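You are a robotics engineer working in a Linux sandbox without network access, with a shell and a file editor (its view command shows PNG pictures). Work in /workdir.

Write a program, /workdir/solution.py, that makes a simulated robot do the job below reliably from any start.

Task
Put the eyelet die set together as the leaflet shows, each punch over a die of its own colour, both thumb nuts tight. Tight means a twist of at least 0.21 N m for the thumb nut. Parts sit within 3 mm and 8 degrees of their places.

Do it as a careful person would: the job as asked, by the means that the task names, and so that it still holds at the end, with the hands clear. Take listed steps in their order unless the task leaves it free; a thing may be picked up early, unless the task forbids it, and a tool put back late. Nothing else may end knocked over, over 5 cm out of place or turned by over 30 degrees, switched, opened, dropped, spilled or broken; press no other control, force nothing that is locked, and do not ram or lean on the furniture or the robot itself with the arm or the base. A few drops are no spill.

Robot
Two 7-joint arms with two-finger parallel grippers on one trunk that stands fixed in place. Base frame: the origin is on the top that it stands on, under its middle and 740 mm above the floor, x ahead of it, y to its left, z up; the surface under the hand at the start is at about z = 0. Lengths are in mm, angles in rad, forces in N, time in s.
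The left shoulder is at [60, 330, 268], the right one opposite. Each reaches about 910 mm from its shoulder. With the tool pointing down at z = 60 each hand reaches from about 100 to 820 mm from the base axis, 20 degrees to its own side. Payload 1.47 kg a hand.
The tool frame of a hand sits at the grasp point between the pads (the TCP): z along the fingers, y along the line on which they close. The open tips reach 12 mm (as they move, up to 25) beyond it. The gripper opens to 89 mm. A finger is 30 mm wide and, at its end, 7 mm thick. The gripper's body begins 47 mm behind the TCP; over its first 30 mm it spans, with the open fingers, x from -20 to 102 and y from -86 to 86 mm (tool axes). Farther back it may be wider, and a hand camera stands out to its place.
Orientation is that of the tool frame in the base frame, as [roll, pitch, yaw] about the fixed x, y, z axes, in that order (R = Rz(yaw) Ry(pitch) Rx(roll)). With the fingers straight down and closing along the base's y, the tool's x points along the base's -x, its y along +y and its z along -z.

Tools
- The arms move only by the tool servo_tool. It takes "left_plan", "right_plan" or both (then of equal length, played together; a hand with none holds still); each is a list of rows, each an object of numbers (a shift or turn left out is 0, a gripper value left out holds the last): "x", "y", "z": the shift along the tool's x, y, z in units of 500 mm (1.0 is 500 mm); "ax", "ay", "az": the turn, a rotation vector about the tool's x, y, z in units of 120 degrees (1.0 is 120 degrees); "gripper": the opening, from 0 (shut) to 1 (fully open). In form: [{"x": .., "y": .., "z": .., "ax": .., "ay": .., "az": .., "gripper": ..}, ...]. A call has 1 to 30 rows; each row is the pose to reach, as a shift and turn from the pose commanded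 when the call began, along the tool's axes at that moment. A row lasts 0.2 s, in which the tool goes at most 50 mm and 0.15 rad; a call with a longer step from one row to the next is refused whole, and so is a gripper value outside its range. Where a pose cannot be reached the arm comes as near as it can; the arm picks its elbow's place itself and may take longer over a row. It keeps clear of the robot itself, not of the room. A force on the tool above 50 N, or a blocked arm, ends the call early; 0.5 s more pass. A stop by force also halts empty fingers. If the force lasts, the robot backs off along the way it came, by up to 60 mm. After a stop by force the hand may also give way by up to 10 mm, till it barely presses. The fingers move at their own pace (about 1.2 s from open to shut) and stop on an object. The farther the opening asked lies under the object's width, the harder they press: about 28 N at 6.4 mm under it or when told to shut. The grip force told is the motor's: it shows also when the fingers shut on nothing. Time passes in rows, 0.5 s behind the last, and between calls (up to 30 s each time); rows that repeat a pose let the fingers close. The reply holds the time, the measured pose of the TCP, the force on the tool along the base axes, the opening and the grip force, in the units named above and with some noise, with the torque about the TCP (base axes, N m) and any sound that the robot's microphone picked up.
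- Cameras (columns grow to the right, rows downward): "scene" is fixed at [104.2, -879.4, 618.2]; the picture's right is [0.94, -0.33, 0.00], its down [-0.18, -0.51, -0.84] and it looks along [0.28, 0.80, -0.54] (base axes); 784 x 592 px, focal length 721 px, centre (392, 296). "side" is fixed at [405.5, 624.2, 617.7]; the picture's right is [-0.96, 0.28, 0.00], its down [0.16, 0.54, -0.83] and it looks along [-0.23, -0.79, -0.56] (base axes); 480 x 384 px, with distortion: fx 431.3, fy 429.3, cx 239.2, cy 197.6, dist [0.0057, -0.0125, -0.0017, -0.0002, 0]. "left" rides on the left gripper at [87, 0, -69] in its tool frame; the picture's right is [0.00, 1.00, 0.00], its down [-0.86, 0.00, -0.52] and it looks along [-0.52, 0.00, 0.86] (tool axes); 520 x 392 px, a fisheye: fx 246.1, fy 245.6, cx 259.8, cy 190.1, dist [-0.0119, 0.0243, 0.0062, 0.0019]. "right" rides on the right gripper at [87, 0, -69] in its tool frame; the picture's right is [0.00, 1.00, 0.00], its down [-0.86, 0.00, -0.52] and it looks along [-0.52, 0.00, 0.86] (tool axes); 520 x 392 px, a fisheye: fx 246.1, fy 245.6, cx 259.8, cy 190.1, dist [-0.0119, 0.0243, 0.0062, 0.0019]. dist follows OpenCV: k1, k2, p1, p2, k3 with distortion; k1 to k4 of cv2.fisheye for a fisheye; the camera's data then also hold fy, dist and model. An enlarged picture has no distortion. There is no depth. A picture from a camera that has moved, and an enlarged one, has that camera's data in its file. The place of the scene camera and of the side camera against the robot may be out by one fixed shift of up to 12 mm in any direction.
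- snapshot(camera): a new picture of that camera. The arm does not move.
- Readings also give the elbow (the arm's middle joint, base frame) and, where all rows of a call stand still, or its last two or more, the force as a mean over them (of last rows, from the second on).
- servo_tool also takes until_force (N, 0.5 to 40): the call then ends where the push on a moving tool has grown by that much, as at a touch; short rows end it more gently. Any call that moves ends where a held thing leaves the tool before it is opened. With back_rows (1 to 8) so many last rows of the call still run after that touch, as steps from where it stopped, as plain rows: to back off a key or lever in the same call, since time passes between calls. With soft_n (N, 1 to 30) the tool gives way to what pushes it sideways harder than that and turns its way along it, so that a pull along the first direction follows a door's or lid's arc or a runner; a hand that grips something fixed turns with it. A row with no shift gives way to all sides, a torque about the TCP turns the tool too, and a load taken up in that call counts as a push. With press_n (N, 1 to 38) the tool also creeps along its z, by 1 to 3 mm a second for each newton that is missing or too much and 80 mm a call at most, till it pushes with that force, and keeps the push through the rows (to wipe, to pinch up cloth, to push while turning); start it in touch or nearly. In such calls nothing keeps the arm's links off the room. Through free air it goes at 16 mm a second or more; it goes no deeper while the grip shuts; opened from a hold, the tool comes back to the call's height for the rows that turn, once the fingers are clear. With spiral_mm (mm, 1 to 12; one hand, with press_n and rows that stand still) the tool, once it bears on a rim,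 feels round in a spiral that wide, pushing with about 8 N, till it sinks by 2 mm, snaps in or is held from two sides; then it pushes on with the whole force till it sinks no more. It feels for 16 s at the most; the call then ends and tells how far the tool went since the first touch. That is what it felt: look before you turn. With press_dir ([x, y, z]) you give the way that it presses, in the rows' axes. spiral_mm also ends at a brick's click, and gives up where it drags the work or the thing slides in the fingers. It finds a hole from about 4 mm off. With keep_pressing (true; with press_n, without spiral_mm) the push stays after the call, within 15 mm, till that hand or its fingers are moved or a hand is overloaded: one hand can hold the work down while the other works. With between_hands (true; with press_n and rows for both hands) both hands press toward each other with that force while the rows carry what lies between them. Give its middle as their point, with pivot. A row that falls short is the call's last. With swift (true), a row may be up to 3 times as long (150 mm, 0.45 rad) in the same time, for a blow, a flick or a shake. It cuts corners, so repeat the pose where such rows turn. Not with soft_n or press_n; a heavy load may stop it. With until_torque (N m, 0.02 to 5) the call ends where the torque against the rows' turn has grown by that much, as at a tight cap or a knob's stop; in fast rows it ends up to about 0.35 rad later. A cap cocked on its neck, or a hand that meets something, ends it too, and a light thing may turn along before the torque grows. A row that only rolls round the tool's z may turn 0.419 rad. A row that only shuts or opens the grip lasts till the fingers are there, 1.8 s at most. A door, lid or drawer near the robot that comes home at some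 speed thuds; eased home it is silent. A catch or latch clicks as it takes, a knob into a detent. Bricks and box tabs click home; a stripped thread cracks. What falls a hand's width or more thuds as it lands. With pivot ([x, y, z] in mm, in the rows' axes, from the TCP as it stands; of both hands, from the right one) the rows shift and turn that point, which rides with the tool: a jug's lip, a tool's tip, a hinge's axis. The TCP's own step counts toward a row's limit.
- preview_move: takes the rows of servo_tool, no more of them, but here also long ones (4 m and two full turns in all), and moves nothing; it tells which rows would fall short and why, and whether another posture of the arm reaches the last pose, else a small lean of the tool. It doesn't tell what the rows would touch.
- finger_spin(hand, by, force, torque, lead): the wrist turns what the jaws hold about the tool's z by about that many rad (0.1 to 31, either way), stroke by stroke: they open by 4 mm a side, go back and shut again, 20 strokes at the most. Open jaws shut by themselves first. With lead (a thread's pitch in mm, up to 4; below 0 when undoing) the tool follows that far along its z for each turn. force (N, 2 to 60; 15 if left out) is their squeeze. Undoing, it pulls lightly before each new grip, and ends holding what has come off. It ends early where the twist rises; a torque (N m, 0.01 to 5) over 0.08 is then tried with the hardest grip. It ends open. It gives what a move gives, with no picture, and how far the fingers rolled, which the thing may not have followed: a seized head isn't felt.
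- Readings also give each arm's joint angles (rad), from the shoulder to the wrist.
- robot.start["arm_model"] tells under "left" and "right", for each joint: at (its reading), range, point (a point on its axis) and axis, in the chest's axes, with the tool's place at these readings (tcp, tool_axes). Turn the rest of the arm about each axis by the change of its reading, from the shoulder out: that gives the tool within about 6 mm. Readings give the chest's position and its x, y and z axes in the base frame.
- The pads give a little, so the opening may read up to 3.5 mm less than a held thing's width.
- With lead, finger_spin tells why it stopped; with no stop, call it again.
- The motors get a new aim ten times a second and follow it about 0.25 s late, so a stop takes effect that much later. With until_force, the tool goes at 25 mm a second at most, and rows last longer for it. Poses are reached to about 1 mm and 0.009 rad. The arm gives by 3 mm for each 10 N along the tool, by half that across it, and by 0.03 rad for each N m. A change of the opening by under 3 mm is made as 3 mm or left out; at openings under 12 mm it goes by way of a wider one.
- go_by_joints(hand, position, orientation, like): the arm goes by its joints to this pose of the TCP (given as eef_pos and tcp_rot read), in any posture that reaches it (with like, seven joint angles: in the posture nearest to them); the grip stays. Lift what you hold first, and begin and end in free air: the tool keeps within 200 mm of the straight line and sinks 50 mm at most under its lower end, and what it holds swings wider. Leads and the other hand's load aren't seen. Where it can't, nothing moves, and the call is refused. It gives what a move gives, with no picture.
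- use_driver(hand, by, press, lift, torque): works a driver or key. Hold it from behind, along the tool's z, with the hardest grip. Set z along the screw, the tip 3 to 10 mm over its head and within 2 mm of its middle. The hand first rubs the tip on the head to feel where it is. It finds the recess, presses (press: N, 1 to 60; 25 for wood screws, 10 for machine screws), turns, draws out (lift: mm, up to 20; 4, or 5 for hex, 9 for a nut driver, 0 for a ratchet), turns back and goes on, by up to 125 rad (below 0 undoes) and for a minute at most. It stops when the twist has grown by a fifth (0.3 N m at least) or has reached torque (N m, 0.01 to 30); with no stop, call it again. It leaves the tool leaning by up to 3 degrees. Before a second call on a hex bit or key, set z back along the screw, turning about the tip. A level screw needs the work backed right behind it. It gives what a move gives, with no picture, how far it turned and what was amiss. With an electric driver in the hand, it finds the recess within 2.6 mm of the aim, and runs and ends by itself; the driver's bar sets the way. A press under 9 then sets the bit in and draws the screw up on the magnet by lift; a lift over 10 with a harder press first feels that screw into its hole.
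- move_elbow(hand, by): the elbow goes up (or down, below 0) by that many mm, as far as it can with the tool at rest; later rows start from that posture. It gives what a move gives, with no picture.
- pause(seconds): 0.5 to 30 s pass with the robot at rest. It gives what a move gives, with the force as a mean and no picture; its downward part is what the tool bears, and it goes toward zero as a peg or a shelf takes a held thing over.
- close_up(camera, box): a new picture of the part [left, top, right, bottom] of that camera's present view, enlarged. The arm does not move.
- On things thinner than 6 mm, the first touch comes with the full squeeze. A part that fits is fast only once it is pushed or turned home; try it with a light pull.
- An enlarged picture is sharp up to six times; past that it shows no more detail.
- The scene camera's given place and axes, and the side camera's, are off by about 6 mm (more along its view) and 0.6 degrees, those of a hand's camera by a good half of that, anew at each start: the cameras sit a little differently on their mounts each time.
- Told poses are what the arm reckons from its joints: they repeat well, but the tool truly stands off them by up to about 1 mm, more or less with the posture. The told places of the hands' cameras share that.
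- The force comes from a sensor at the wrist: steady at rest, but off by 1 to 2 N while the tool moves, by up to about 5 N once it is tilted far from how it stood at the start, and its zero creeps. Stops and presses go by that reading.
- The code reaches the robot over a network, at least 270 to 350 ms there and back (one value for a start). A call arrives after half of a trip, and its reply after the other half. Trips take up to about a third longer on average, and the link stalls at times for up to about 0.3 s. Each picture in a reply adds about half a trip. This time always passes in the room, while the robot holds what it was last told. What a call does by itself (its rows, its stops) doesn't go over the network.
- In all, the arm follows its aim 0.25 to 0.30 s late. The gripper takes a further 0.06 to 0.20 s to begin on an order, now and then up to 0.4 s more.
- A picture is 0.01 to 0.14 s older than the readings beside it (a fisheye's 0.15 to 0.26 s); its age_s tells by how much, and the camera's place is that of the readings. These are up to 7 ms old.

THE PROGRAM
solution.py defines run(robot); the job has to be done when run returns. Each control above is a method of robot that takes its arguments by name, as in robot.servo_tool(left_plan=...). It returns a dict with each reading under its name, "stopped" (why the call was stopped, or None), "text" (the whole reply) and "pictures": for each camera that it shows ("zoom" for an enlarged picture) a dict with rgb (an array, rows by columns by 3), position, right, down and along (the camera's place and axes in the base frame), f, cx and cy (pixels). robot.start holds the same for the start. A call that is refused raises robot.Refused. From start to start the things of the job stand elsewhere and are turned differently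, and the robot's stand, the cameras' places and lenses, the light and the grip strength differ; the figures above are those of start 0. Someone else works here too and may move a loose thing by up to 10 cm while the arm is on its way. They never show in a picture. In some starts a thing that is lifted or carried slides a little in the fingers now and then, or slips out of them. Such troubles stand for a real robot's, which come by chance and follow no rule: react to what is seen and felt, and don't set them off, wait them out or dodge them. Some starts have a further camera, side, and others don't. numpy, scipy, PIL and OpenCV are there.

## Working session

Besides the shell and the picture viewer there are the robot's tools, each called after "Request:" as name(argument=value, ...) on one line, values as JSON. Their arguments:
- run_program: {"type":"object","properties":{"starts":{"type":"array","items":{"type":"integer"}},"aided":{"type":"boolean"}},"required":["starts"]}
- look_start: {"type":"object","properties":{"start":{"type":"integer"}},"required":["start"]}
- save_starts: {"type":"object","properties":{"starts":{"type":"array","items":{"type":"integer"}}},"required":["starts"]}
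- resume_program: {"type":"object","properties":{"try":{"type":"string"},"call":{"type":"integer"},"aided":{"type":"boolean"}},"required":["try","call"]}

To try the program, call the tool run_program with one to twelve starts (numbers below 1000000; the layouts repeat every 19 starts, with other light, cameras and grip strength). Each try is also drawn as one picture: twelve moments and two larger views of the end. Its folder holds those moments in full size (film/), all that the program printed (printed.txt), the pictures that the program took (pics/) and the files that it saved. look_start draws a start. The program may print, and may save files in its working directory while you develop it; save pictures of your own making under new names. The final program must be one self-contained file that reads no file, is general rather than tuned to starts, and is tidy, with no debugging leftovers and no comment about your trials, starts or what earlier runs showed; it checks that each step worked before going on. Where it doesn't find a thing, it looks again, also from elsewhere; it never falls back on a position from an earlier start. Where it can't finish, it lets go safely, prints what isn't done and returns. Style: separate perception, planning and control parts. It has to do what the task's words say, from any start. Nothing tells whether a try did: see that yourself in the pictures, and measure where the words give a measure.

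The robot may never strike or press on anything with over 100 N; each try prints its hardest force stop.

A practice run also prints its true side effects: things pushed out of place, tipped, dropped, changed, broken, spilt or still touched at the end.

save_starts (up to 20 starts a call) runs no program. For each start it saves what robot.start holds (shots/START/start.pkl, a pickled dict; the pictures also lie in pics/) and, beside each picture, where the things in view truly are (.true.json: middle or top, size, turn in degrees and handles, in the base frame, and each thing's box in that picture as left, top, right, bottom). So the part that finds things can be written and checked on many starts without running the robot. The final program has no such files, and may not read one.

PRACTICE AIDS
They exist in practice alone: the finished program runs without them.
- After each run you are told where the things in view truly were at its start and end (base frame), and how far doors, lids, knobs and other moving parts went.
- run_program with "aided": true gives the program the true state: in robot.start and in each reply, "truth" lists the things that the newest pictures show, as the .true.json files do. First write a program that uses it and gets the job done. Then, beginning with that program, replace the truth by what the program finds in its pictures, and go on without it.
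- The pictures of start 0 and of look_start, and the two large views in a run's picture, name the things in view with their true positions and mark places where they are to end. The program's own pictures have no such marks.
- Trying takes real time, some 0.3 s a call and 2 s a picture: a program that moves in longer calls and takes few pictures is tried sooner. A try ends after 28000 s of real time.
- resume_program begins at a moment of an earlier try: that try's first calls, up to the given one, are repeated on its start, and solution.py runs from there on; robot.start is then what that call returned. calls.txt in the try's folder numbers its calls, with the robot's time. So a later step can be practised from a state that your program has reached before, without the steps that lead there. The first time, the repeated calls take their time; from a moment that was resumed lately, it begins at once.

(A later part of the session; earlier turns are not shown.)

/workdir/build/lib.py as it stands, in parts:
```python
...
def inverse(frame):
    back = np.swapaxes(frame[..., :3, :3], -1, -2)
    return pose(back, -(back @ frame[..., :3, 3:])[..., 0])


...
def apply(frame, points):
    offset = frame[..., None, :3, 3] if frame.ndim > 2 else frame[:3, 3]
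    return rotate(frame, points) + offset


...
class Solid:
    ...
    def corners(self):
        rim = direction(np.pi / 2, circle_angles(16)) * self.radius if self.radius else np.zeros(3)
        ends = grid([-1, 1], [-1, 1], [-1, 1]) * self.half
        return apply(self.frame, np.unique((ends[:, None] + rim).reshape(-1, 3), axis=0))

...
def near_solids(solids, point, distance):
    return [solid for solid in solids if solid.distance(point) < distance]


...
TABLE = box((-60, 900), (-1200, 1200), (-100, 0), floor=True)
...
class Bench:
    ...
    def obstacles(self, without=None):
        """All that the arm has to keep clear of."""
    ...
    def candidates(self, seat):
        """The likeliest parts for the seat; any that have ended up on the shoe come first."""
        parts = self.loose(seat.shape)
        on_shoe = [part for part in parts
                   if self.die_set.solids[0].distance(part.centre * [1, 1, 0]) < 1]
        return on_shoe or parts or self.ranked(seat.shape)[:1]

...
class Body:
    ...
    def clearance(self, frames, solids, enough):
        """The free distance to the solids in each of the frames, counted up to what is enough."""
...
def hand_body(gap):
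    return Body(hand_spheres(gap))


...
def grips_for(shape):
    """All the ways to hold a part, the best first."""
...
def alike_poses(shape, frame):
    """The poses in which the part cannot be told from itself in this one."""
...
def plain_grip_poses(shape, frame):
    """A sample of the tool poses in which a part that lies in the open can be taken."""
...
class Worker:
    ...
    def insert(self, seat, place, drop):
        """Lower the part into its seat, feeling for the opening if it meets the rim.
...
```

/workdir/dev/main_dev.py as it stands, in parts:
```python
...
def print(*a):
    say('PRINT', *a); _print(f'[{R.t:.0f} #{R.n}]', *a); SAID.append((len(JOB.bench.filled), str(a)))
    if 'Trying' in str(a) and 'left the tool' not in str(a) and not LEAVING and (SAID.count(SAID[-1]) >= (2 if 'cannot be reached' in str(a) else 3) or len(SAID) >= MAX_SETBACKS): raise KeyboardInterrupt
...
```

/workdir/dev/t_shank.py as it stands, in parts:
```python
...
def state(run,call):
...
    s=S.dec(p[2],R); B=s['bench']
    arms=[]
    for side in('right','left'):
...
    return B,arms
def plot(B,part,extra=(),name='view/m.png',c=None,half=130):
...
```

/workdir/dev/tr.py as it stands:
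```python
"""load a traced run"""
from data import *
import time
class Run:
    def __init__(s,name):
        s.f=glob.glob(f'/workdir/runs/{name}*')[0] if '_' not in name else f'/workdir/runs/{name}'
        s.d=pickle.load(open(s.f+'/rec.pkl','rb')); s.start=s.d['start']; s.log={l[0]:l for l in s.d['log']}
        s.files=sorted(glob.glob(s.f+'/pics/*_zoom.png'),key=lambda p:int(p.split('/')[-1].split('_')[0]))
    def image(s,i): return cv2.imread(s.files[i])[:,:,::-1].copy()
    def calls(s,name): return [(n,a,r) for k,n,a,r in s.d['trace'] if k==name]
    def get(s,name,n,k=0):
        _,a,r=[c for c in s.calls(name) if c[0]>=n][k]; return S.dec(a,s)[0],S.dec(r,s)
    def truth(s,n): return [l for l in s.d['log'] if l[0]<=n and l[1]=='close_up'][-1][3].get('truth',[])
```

View /workdir/view/m.png

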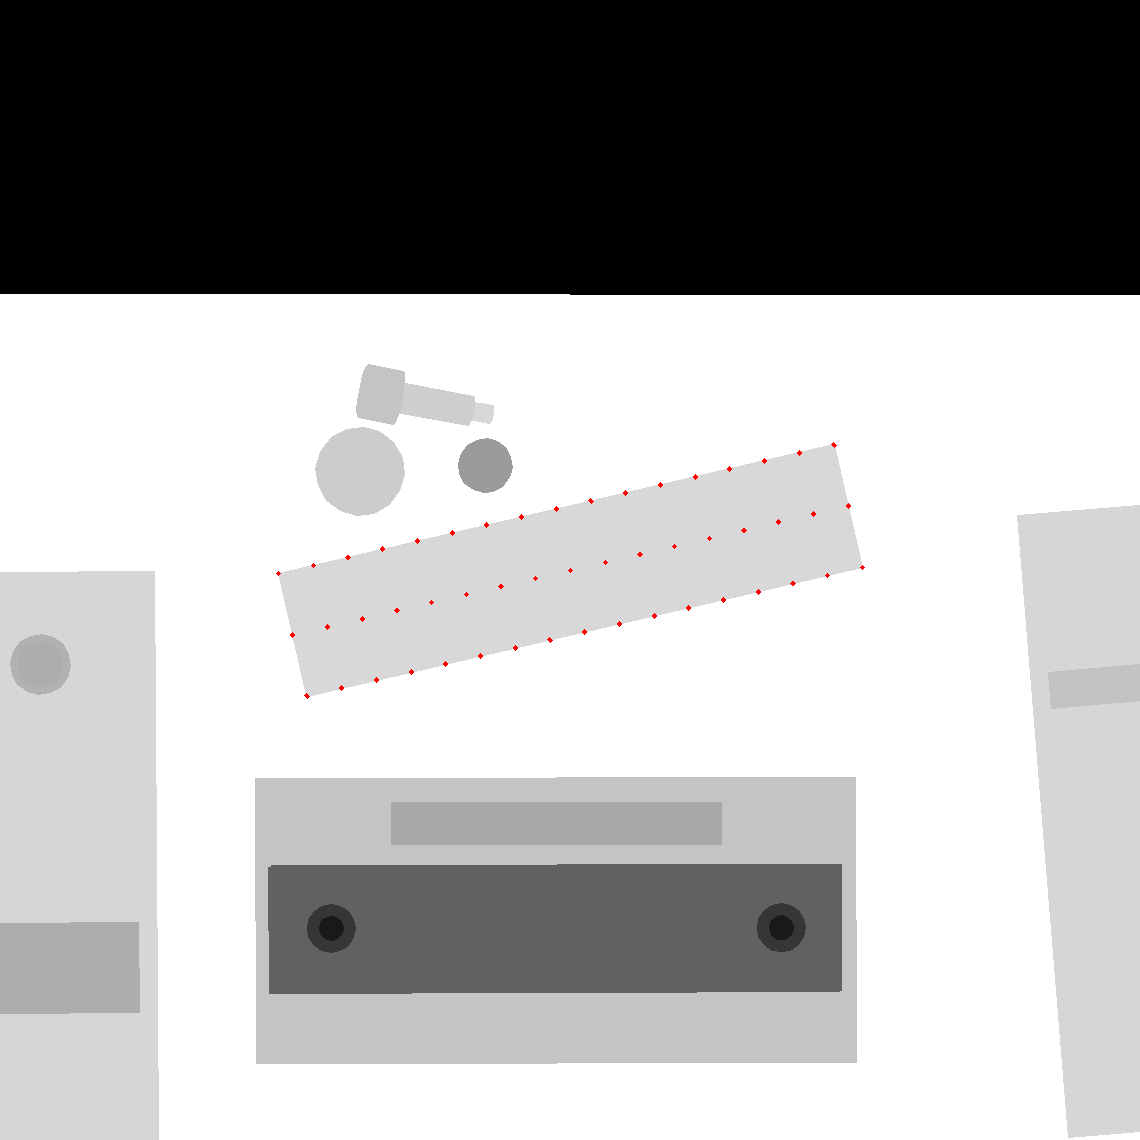

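```bash
cd /workdir; wc -l src/*.py; awk 'length>100' src/*.py | head; ls runs | tail -15; cat dev/t_shank.py
```

```text
    22 src/00_head.py
   163 src/10_geometry.py
   303 src/20_shapes.py
    64 src/25_robot_model.py
   132 src/30_view.py
    75 src/31_fit.py
   183 src/32_search.py
   219 src/33_find.py
   237 src/34_bench.py
    56 src/40_kinematics.py
   167 src/41_routes.py
   397 src/42_grasps.py
   147 src/50_arm.py
   370 src/51_skills.py
   157 src/60_job.py
  2692 total
037_start50
037_start52
037_start53
037_start60
037_start68
038_start56
038_start57
038_start58
038_start59
038_start61
039_start56
039_start57
039_start58
039_start59
039_start61
from t_plan import *
from tr import Run
def state(run,call):
    R=Run(run); p=[p for p in R.d['points'] if p[0]>=call][0]
    s=S.dec(p[2],R); B=s['bench']
    arms=[]
    for side in('right','left'):
        k=S.Kinematics(R.start,side); arms.append(FakeArm(kinematics=k,troubles=[],side=side,joints=k.rest))
    return B,arms
def plot(B,part,extra=(),name='view/m.png',c=None,half=130):
    c=part.centre if c is None else c; k=3.0; im=np.full((int(2*half*k),int(2*half*k),3),255,np.uint8)
    def px(p): return np.round((np.c_[-(p[:,1]-c[1]),-(p[:,0]-c[0])]+half)*k).astype(np.int32)
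    for s in sorted(S.near_solids(B.obstacles(),c,200),key=lambda s:s.corners()[:,2].max()):
        h=s.corners()[:,2].max()
        if h<=0: continue
        g=int(max(0,230-h*1.7)); cv2.fillConvexPoly(im,cv2.convexHull(px(s.corners())),(g,g,g))
    for p in px(S.apply(part.pose,part.shape.skin)): cv2.circle(im,tuple(map(int,p)),2,(0,0,255),-1)
    for pts in extra:
        for p in px(pts): cv2.circle(im,tuple(map(int,p)),1,(255,0,0),-1)
    cv2.imwrite('/workdir/'+name,im)
if __name__=='__main__':
    B,arms=state('036_start49',573); seat=[s for s in S.SEATS if s not in B.filled][0]; part=B.candidates(seat)[0]
    print(part.centre,part.pose[:3,2],B.shoe[:3,3])
    J=S.Job.__new__(S.Job); J.bench=B; J.worker=types.SimpleNamespace(arms=arms,arm=arms[0]); t0=time.time()
    p,a,m=J.choose([part],seat,arms) or (part,None,None); print((a.side+' '+desc(m)) if m else 'NONE',time.time()-t0)
    extra=[]
    if m: extra=[S.apply(m.pick.tool,S.hand_spheres(m.pick.gap)[:,:3])]
    for a in arms: d=S.plan_drag(a,part,B.obstacles(without=part)); print(d and (d[0][:3,3],d[1]))
    plot(B,part,extra)
```

```bash
cd /workdir; cat src/42_grasps.py
```

```text
@dataclass(eq=False)
class Grip:
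    """A part's pose in the tool frame, the width between the pads, and a cost for weakness."""

    shape: Shape
    held: np.ndarray
    width: float
    cost: float = 0.0
    fits_seat: bool = True

    def load(self):
        return part_body(self.shape, self.held)

    def body(self):
        return Body(np.vstack([hand_spheres(self.width), self.load.spheres]))


def held_across(shape, anchor, depth, x=0.0, lean=0.0):
    """The part's pose in the hand with a height of its axis so deep behind the finger tips."""
    place = shift(x, 0, tip_reach(shape.grip_width) - depth)
    return place @ turn(Y, np.radians(lean)) @ turn(X, np.pi) @ shift(z=-anchor)


TURNING_GRIP = Grip(NUT, held_across(NUT, 3.0, 0.0), NUT.grip_width)
TURNING_GAP = NUT.grip_width + 12


def side_grips(shape):
    """Grips across the part, with its axis leaning in the plane of the pads."""
    low, high = shape.grip_span
    tip = tip_reach(shape.grip_width)
    contact = np.outer(np.arange(low + 0.25, high, 0.5), Z)
    anchors = {(low + high) / 2, max((low + high) / 2, high - 8)}
    leans = [0, 15, 30, 40, 50, 60, 75, 90, 105, 120, 135] if shape.is_round else [0, 15, 28, 45]
    leans = sorted({sign * lean for lean in leans for sign in (-1, 1)})
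    offsets, depths = np.arange(-3, 4) * 3.5, (2, 3.3, 5, 8, 12)
    for anchor, lean, x, depth in itertools.product(sorted(anchors), leans, offsets, depths):
        held = held_across(shape, anchor, depth, x, lean)
        points = apply(held, contact)
        inside = np.minimum(PAD_HALF_WIDTH - 1 - np.abs(points[:, 0]), tip - points[:, 2])
        hold = 0.5 * ramp(inside, 1, 4).sum()
        if hold > (4.4 if shape.is_round else 3.4):
            weakness = max(0.0, 1 - hold / min(high - low - 2.5, 18))
            cost = 10 * weakness + 0.15 * abs(x) + 0.06 * abs(lean) + 0.05 * depth
            cost += 3 * (lean != 0 and not shape.is_round)
            most_lean = 0 if shape is NUT else 180 if shape.is_round else 30
            fits_seat = abs(lean) <= most_lean and shape is not TOPPLED_FENCE
            yield Grip(shape, held, shape.grip_width, cost, fits_seat)


def end_grips(shape):
    """Grips on the two faces of a round part's thickest piece, for parts in a tight spot."""
    low, high = shape.grip_span
    radii = shape.profile[:, 0]
    neck = radii[radii < radii.max()].max(initial=0)
    depth = -(neck + 1.3) if neck else 3.0
    if radii.max() + depth > 2.5:
        for angle, x in itertools.product((-np.pi / 2, np.pi / 2), (0, -5, 5, -10, 10)):
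            held = (shift(x, 0, tip_reach(high - low) - depth) @ turn(X, angle)
                    @ shift(z=-(low + high) / 2))
            yield Grip(shape, held, high - low, 20 + 0.3 * abs(x), False)


def shank_grips(shape):
    """Grips on a punch's shank that keep clear of its head, for when that is hemmed in."""
    shank, head = replace(shape, grip_width=2 * SHANK_RADIUS, grip_span=(15, 31)), shape.solids[-1]
    for grip in side_grips(shank):
        if hand_body(grip.width).clearance(inverse(grip.held)[None], [head], 2)[0] >= 2:
            yield replace(grip, shape=shape, cost=grip.cost + 12, fits_seat=False)


def off_centre_grips(grips):
    """Some of a plate's grips moved toward its ends, for when its middle is hemmed in."""
    for grip, along in itertools.product(grips[::2], (-22, 22, -42, 42)):
        yield replace(grip, held=grip.held @ shift(x=along), cost=grip.cost + 8 + 0.1 * abs(along),
                      fits_seat=False)


@functools.lru_cache(maxsize=None)
def grips_for(shape):
    """All the ways to hold a part, the best first."""
    grips = list(side_grips(shape))
    grips += end_grips(shape) if shape.is_round else off_centre_grips(grips[:])
    if shape in PUNCHES:
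        grips += shank_grips(shape)
    if shape is HOLDER:
        grips += [replace(grip, held=grip.held @ turn(Z, np.pi)) for grip in grips]
    return sorted(grips, key=lambda grip: grip.cost)


def alike_poses(shape, frame):
    """The poses in which the part cannot be told from itself in this one."""
    if not shape.is_round:
        return frame @ turn(Z, circle_angles(1 if shape is HOLDER else 2))
    axis = frame[:3, 2]
    toward = Z if abs(axis[2]) < 0.995 else frame[:3, 0]
    frames = frame_along(axis, toward, frame[:3, 3]) @ turn(Z, circle_angles(24))
    if shape.has_equal_ends:
        return np.vstack([frames, frames @ shift(z=shape.height) @ turn(X, np.pi)])
    return frames


@dataclass
class Goals:
    """Poses in which a part may be let go, with the height it then falls and a cost for that."""

    places: np.ndarray
    drops: np.ndarray
    costs: np.ndarray

    @classmethod
    def above(cls, places, drops):
        lifted = np.vstack([shift(z=drop) @ places for drop in drops])
        return cls(lifted, np.repeat(drops, len(places)),
                   np.repeat(1.5 * np.arange(len(drops)), len(places)))


@dataclass
class Visit:
    """The hand at a low pose with its fingers open by the gap, and its way to travel height."""

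    way: list
    gap: float
    drop: float
    cost: float

    @property
    def tool(self):
        return self.way[0]

    @property
    def hover(self):
        return self.way[-1]


def ways_up(tool, body, may_slant):
    """Ways from a low pose to travel height: straight up, or first back along the fingers."""
    yield [tool, body.lifted(tool)]
    for back in (60, 130) if may_slant else ():
        free = shift(z=15) @ tool
        out = free @ shift(z=-back)
        yield [tool, free, out, body.lifted(out)]


def way_is_clear(arm, way, grip, gap, solids, least):
    """Whether the open hand, and the part in the closed one, can go along the way."""
    tools = np.stack([tool for a, b in zip(way, way[1:]) for tool in between(a, b, 9.0, 1.0)])
    return (hand_body(gap).clearance(tools, solids, least).min() >= least
            and grip.load.clearance(tools[1:], MAST[1:], 2).min() >= 2
            and np.isfinite(postures(arm, np.stack(way[1:]), solids)[1]).all())


def best_visit(arm, grip, goals, solids, part=None, margin=1.2):
    """The best way to let the part go at one of the goals, or to take it if it is handed in."""
    tools = goals.places @ inverse(grip.held)
    index = np.flatnonzero(tools[:, 2, 2] < -0.3)
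    index = index[hand_body(grip.width).clearance(tools[index], [TABLE], margin) >= margin]
    if not len(index):
        return None
    around = near_solids(solids, tools[0, :3, 3], 340)
    index = index[hand_body(grip.width).clearance(tools[index], around, margin) >= margin]
    least, openings = (margin + 1.3, ((14, 0), (8, 1))) if part else (margin + 0.3, ((7, 0),))
    options = []
    for opening, surcharge in openings:
        hand, own = hand_body(grip.width + opening), part.solids if part else []
        free = index[hand.clearance(tools[index], around + own, margin) >= margin]
        room = hand.clearance(shift(z=4) @ tools[free], around, 5.2)
        options += [(i, grip.width + opening, goals.costs[i] + surcharge + 1.5 * (5.2 - clear))
                    for i, clear in zip(free, room) if clear >= least]
    if not options:
        return None
    index, gaps, costs = map(np.array, zip(*options))
    joints, strain = postures(arm, tools[index], solids)
    costs += strain + 0.3 * effort(joints, arm.joints) + 2 * np.arccos(-tools[index, 2, 2].clip(-1))
    costs += 5 * out_of_sight(apply(goals.places[0], grip.shape.middle), tools[index], around)
    for k in np.argsort(costs)[:min(8, np.isfinite(costs).sum())]:
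        for way in ways_up(tools[index[k]], grip.body, part is not None):
            if way_is_clear(arm, way, grip, gaps[k], solids, least):
                return Visit(way, gaps[k], goals.drops[index[k]], costs[k] + 2 * (len(way) - 2))
    return None


@dataclass
class Transfer:
    """How a part is gripped and taken, and where it is put down if it does not go to its seat."""

    grip: Grip
    pick: Visit
    cost: float
    rest: np.ndarray = None


def plan_stroke(arm, grip, place, solids):
    """For a nut: its pose at the start of the longest clear clockwise turn, and that angle."""
    places = alike_poses(NUT, place)[:24][::-1]
    tools = places @ inverse(grip.held)
    joints, costs = postures(arm, tools, solids)
    clear = hand_body(TURNING_GAP).clearance(shift(z=4) @ tools, solids, 5) >= 5
    clear &= np.isfinite(costs) & (np.abs(joints[:, 6]) < 2.5)
    goes_on = clear & np.roll(clear, -1) & (np.abs(np.roll(joints[:, 6], -1) - joints[:, 6]) < 1)
    lengths = [np.argmin(np.roll(goes_on, -first)) for first in range(len(places))]
    return places[np.argmax(lengths)], max(lengths) // 2 * np.pi / 6


def seat_goals(seat, shoe):
    return Goals.above(alike_poses(seat.shape, shoe @ seat.pose), seat.drops)


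def plan_seating(arm, seat, bench, as_it_is):
    """How to let the held part go in its seat; if so wished, without turning it any more."""
    grip, solids, place = arm.grip, bench.obstacles(), bench.shoe @ seat.pose
    anyhow = seat_goals(seat, bench.shoe)
    if seat.shape is NUT:
        anyhow = Goals.above(plan_stroke(arm, grip, place, solids)[0][None], seat.drops)
    unturned = Goals.above(tool_over(place, 0.0, arm.pose, grip)[None] @ grip.held, seat.drops)
    return (as_it_is and (best_visit(arm, grip, unturned, solids)
                          or best_visit(arm, grip, unturned, solids, margin=0.2))
            or best_visit(arm, grip, anyhow, solids)
            or best_visit(arm, grip, anyhow, solids, margin=0.2))


def rest_goals(shape, rest):
    may_topple = np.ptp(apply(rest, shape.skin)[:, 2]) > 1.18 * shape.grip_width
    return Goals.above(alike_poses(shape, rest), (0.8, 2.5, 4) if may_topple else (0.8, 5, 10, 16))


def left_at(shape, rest):
    """The part once it is let go; a toppled fence on its end is a fence seen from the side."""
    if shape is TOPPLED_FENCE and abs(rest[2, 0]) > 0.9:
        rest = rest @ shift(*shape.middle) @ turn(X, np.pi / 2) @ shift(*-FENCE.middle)
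        shape = FENCE
    return Thing(shape, rest, match=1.0, evidence=500.0)


def stances(shape):
    """How the part may be left on the table, each with tool poses that it may need there.

    The hand has no room to roll a toppled fence back, so that is stood on its end in between.
    """
    headings, anchor = turn(Z, circle_angles(8)), np.mean(shape.grip_span)
    if shape is TOPPLED_FENCE:
        on_end = shift(z=shape.hull[:, 0].max()) @ turn(Y, np.pi / 2) @ shift(*-shape.middle)
        tool = inverse(held_across(shape, anchor, 3, lean=-45))
        return [(stance, [stance @ tool]) for stance in headings @ on_end]
    if not shape.is_round:
        return [(stance, [stance @ inverse(grips_for(shape)[0].held)]) for stance in headings]
    leaning = inverse(np.stack([held_across(shape, anchor, 3, -7, 33),
                                held_across(shape, anchor, 3, 5, -55)]))
    upright = [(np.eye(4), np.vstack([heading @ leaning for heading in headings]))]
    if shape in (COLLAR, NUT):
        return upright
    on_side = Relief([]).settle(Thing(shape, turn(Y, np.pi / 2) @ shift(*-shape.middle)))
    lying = [(stance, stance @ turn(Z, [0, np.pi]) @ leaning) for stance in headings @ on_side]
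    return lying if shape in PUNCHES else upright + lying


def resting_poses(shape, arms, solids):
    """For each stance, the part's pose at a handy place with room for it and for the hand."""
    spots = pose(position=grid(np.arange(150, 501, 16), np.arange(-320, 321, 16), [0]))
    around = [solid for solid in solids if solid is not TABLE]
    footprint = part_body(shape, np.eye(4))
    scores, poses = [], []
    for stance, tools in stances(shape):
        room = footprint.clearance(spots @ stance, around, 40)
        index = np.repeat(np.flatnonzero(room > 6), len(tools))
        if not len(index):
            continue
        tools = spots[index] @ np.resize(tools, (len(index), 4, 4))
        merit = room[index] + 4 * hand_body(shape.grip_width + 14).clearance(tools, around, 12)
        merit -= 0.04 * norm(spots[index, :3, 3] - [320, 0, 0])
        best = np.argsort(-merit)[:200]
        strain = np.minimum([postures(arm, tools[best], solids)[1] for arm in arms], 50)
        merit = merit[best] - strain.min(0) - 0.1 * strain.max(0)
        scores.append(merit.max() + 100 * (stance[2, 2] > 0.9))
        poses.append(spots[index[best[merit.argmax()]]] @ stance)
    return [poses[index] for index in np.argsort(scores)[::-1]]


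def plan_move(arm, arms, part, seat, bench, stops):
    """The arm's next transfer of a part that gets to its seat with so many stops at most.

    From a stop on the table, any of the arms may take the part on.
    """
    solids = bench.obstacles(without=part)

    @functools.cache
    def rests(shape):
        return [(rest, left_at(shape, rest)) for rest in resting_poses(shape, arms, solids)]

    @functools.cache
    def taking(mover, thing, grip):
        places = Goals.above(alike_poses(thing.shape, thing.pose), [0.0])
        return best_visit(mover, grip, places, solids, thing)

    @functools.cache
    def leads_on(thing, stops):
        return any(onward(other, thing, fewer, 1) for fewer in range(stops + 1) for other in arms)

    def transfer(mover, thing, goals, rest, choices):
        found = []
        for grip in grips_for(thing.shape):
            points_down = (goals.places @ inverse(grip.held))[:, 2, 2].min() < -0.3
            if points_down and (grip.fits_seat or rest is not None):
                pick = taking(mover, thing, grip)
                place = pick and best_visit(mover, grip, goals, solids)
                if place:
                    found.append(Transfer(grip, pick, grip.cost + pick.cost + place.cost, rest))
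            if len(found) == choices:
                break
        return min(found, key=lambda option: option.cost, default=None)

    def onward(mover, thing, stops, choices):
        if stops == 0:
            return transfer(mover, thing, seat_goals(seat, bench.shoe), None, choices)
        firsts = (transfer(mover, thing, rest_goals(thing.shape, rest), rest, choices)
                  for rest, left in rests(thing.shape) if leads_on(left, stops - 1))
        return next(filter(None, firsts), None)

    return onward(arm, part, stops, 8)


def plan_lay_down(arm, rest, solids):
    """Where and how to leave the part in the hand: in this pose if it can be, else as it comes."""
    grip = arm.grip
    rests = resting_poses(grip.shape, [arm], solids)
    for place in [rest] * (rest is not None) + rests:
        visit = best_visit(arm, grip, rest_goals(grip.shape, place), solids)
        if visit:
            return place, visit
    spot = rests[0][:3, 3] if rests else arm.pose[:3, 3]
    sunk = shift(*(spot - 500 * Z - apply(arm.pose @ grip.held, grip.shape.middle))) @ arm.pose
    tool = grip.body.lifted(sunk, 1.0)
    return tool @ grip.held, Visit([tool, grip.body.lifted(tool)], grip.width + 7, 0.0, 0.0)


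def plain_grip_poses(shape, frame):
    """A sample of the tool poses in which a part that lies in the open can be taken."""
    places = alike_poses(shape, frame)
    tools = np.vstack([places @ inverse(grip.held) for grip in grips_for(shape)[:250]])
    tools = tools[tools[:, 2, 2] < -0.7]
    tools = tools[hand_body(shape.grip_width).clearance(tools, [TABLE], 1.2) >= 1.2]
    return tools[::len(tools) // 50 + 1]


def ways_out(part, solids, fixed):
    """Level shifts of a part that the fixed solids allow; first those that end with most room."""
    shape, ground = part.shape, apply(part.pose, part.shape.skin)[:, 2].min()
    walls, fixed = ([solid for solid in group if solid.corners()[:, 2].max() > ground + 3]
                    for group in (solids, fixed))
    flat = part.pose if shape.is_round else shift(z=ground) @ levelled(part.pose)
    tools = shift(z=4) @ plain_grip_poses(shape, flat)
    before, after = (part_body(shape, shift(z=3) @ frame, -2.0) for frame in (part.pose, flat))
    ways = []
    for heading in direction(np.pi / 2, circle_angles(24)):
        shifts = pose(position=np.outer([8, 16, 28, 42, 60, 80, 105], heading))
        ways += list(shifts[np.minimum.accumulate(before.clearance(shifts, fixed, 1)) > 0])

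    def merit(way):
        length, spare = norm(way[:3, 3]), after.clearance(way[None], walls, 15)[0]
        room = sum(hand_body(shape.grip_width + opening).clearance(way @ tools, solids, 5)
                   .max(initial=0) for opening in (8, 24))
        if room > 2 and after.clearance(way[None], fixed, 1)[0] > 0:
            return 10 + room + 0.2 * spare - 0.04 * length
        return 0.2 * spare + 0.02 * length

    return [way[:3, 3] for way in sorted(ways, key=merit, reverse=True)]


def plan_drag(arm, part, bench):
    """The shut fingers' pose on a part's top, and the way that draws it into the open; or None."""
    solids = near_solids(bench.obstacles(without=part), part.centre, 400)
    fixed = TRUNK + solids_of(thing for thing in bench.standing if thing is not part)
    skin = apply(part.pose, part.shape.skin)
    skin = skin[norm((skin - part.centre)[:, :2]) < 26]
    top = skin[skin[:, 2] > skin[:, 2].max() - 1.5].mean(0)
    tools = frame_along(-Z, direction(np.pi / 2, circle_angles(16)), top + tip_reach(0) * Z)
    offsets = pose(position=grid([0, -7, 7, -14, 14], [0, -4, 4], [0]))
    tools = np.vstack([tool @ offsets for tool in tools])
    strain = postures(arm, tools, solids)[1] + 0.4 * norm(tools[:, :2, 3] - top[:2])
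    for way in ways_out(part, solids, fixed)[:20]:
        clear = np.min([hand_body(0).clearance(shift(*(share * way)) @ tools, solids, 1.5)
                        for share in np.linspace(0, 1, 5)], 0) >= 1.5
        costs = np.where(clear, strain - 4 * np.abs(tools[:, :3, 0] @ unit(way)), np.inf)
        if np.isfinite(costs.min()):
            return tools[costs.argmin()], way
    return None


def tool_over(place, height, tool, grip):
    """The tool pose, nearest to this one, that has the held part square above the place."""
    heading = (inverse(place) @ tool @ grip.held)[:2, 0]
    spin = np.arctan2(heading[1], heading[0])
    if not grip.shape.is_round:
        spin = np.round(spin / np.pi) * np.pi
    return place @ shift(z=height) @ turn(Z, spin) @ inverse(grip.held)
```

```bash
cd /workdir; python3 dev/build.py lib >/dev/null; cd dev; cat > /tmp/t1.py <<'E'
import sys; sys.path.insert(0,'/workdir/dev')
from t_shank import *
B,arms=state('039_start56',420)
seat=[s for s in S.SEATS if s not in B.filled][0]; part=B.candidates(seat)[0]
np.set_printoptions(precision=2,suppress=True)
print(part.shape.name if hasattr(part.shape,'name') else '',part.pose, part.shape.grip_span, part.shape.grip_width)
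sk=S.apply(part.pose,part.shape.skin); print(sk[:,2].min(),sk[:,2].max())
solids=B.obstacles(without=part)
print('TABLE',S.TABLE.corners()[:,2].max())
for thing in B.things if hasattr(B,'things') else []: print(thing.shape, thing.centre)
near=S.near_solids(solids,part.centre,120)
for s in near:
    c=s.corners(); print(c.mean(0),np.ptp(c,axis=0))
places=S.alike_poses(part.shape,part.pose)
n=0;m=0
for g in S.grips_for(part.shape):
    tools=places@S.inverse(g.held)
    tools=tools[tools[:,2,2]<-0.3]
    if not len(tools): continue
    c1=S.hand_body(g.width).clearance(tools,[S.TABLE],5); c2=S.hand_body(g.width+8).clearance(tools,[s for s in solids if s is not S.TABLE],5)
    n+= (c1>=1.2).sum(); m+=((c1>=1.2)&(c2>=1.2)).sum()
print(len(S.grips_for(part.shape)),n,m)
print(len(S.plain_grip_poses(part.shape,part.pose)))
plot(B,part)
E
python3 /tmp/t1.py 2>&1 | tail -60
```

```text
eyelet die [[  0.45   0.89   0.02 347.78]
 [  0.87  -0.43  -0.23 308.45]
 [ -0.2    0.12  -0.97  25.71]
 [  0.     0.     0.     1.  ]] (10, 22) 20.0
0.025767561642176418 27.054162814401167
TABLE 0.0
[420.   0. -50.] [ 960. 2400.  100.]
[284.32 171.04   4.5 ] [209.08 189.19   9.  ]
[256.32 170.88  21.  ] [ 31.01 176.17  24.  ]
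[282.74 403.85   4.5 ] [178.2 178.2   9. ]
[282.79 357.85  14.5 ] [160.04  32.18  11.  ]
[328.68 449.9   23.  ] [64.06 56.07 10.  ]
[236.79 357.8   23.  ] [64.06 56.07 10.  ]
[328.79 357.9   23.  ] [64.06 56.07 10.  ]
[462.67 318.45   5.  ] [11.77 11.77 10.  ]
[462.67 318.45  16.  ] [19.95 19.95 12.  ]
[462.67 318.45  23.  ] [14.96 14.96  2.  ]
[435.07 238.72   7.5 ] [29.43 29.43 15.  ]
681 122 21
0
```

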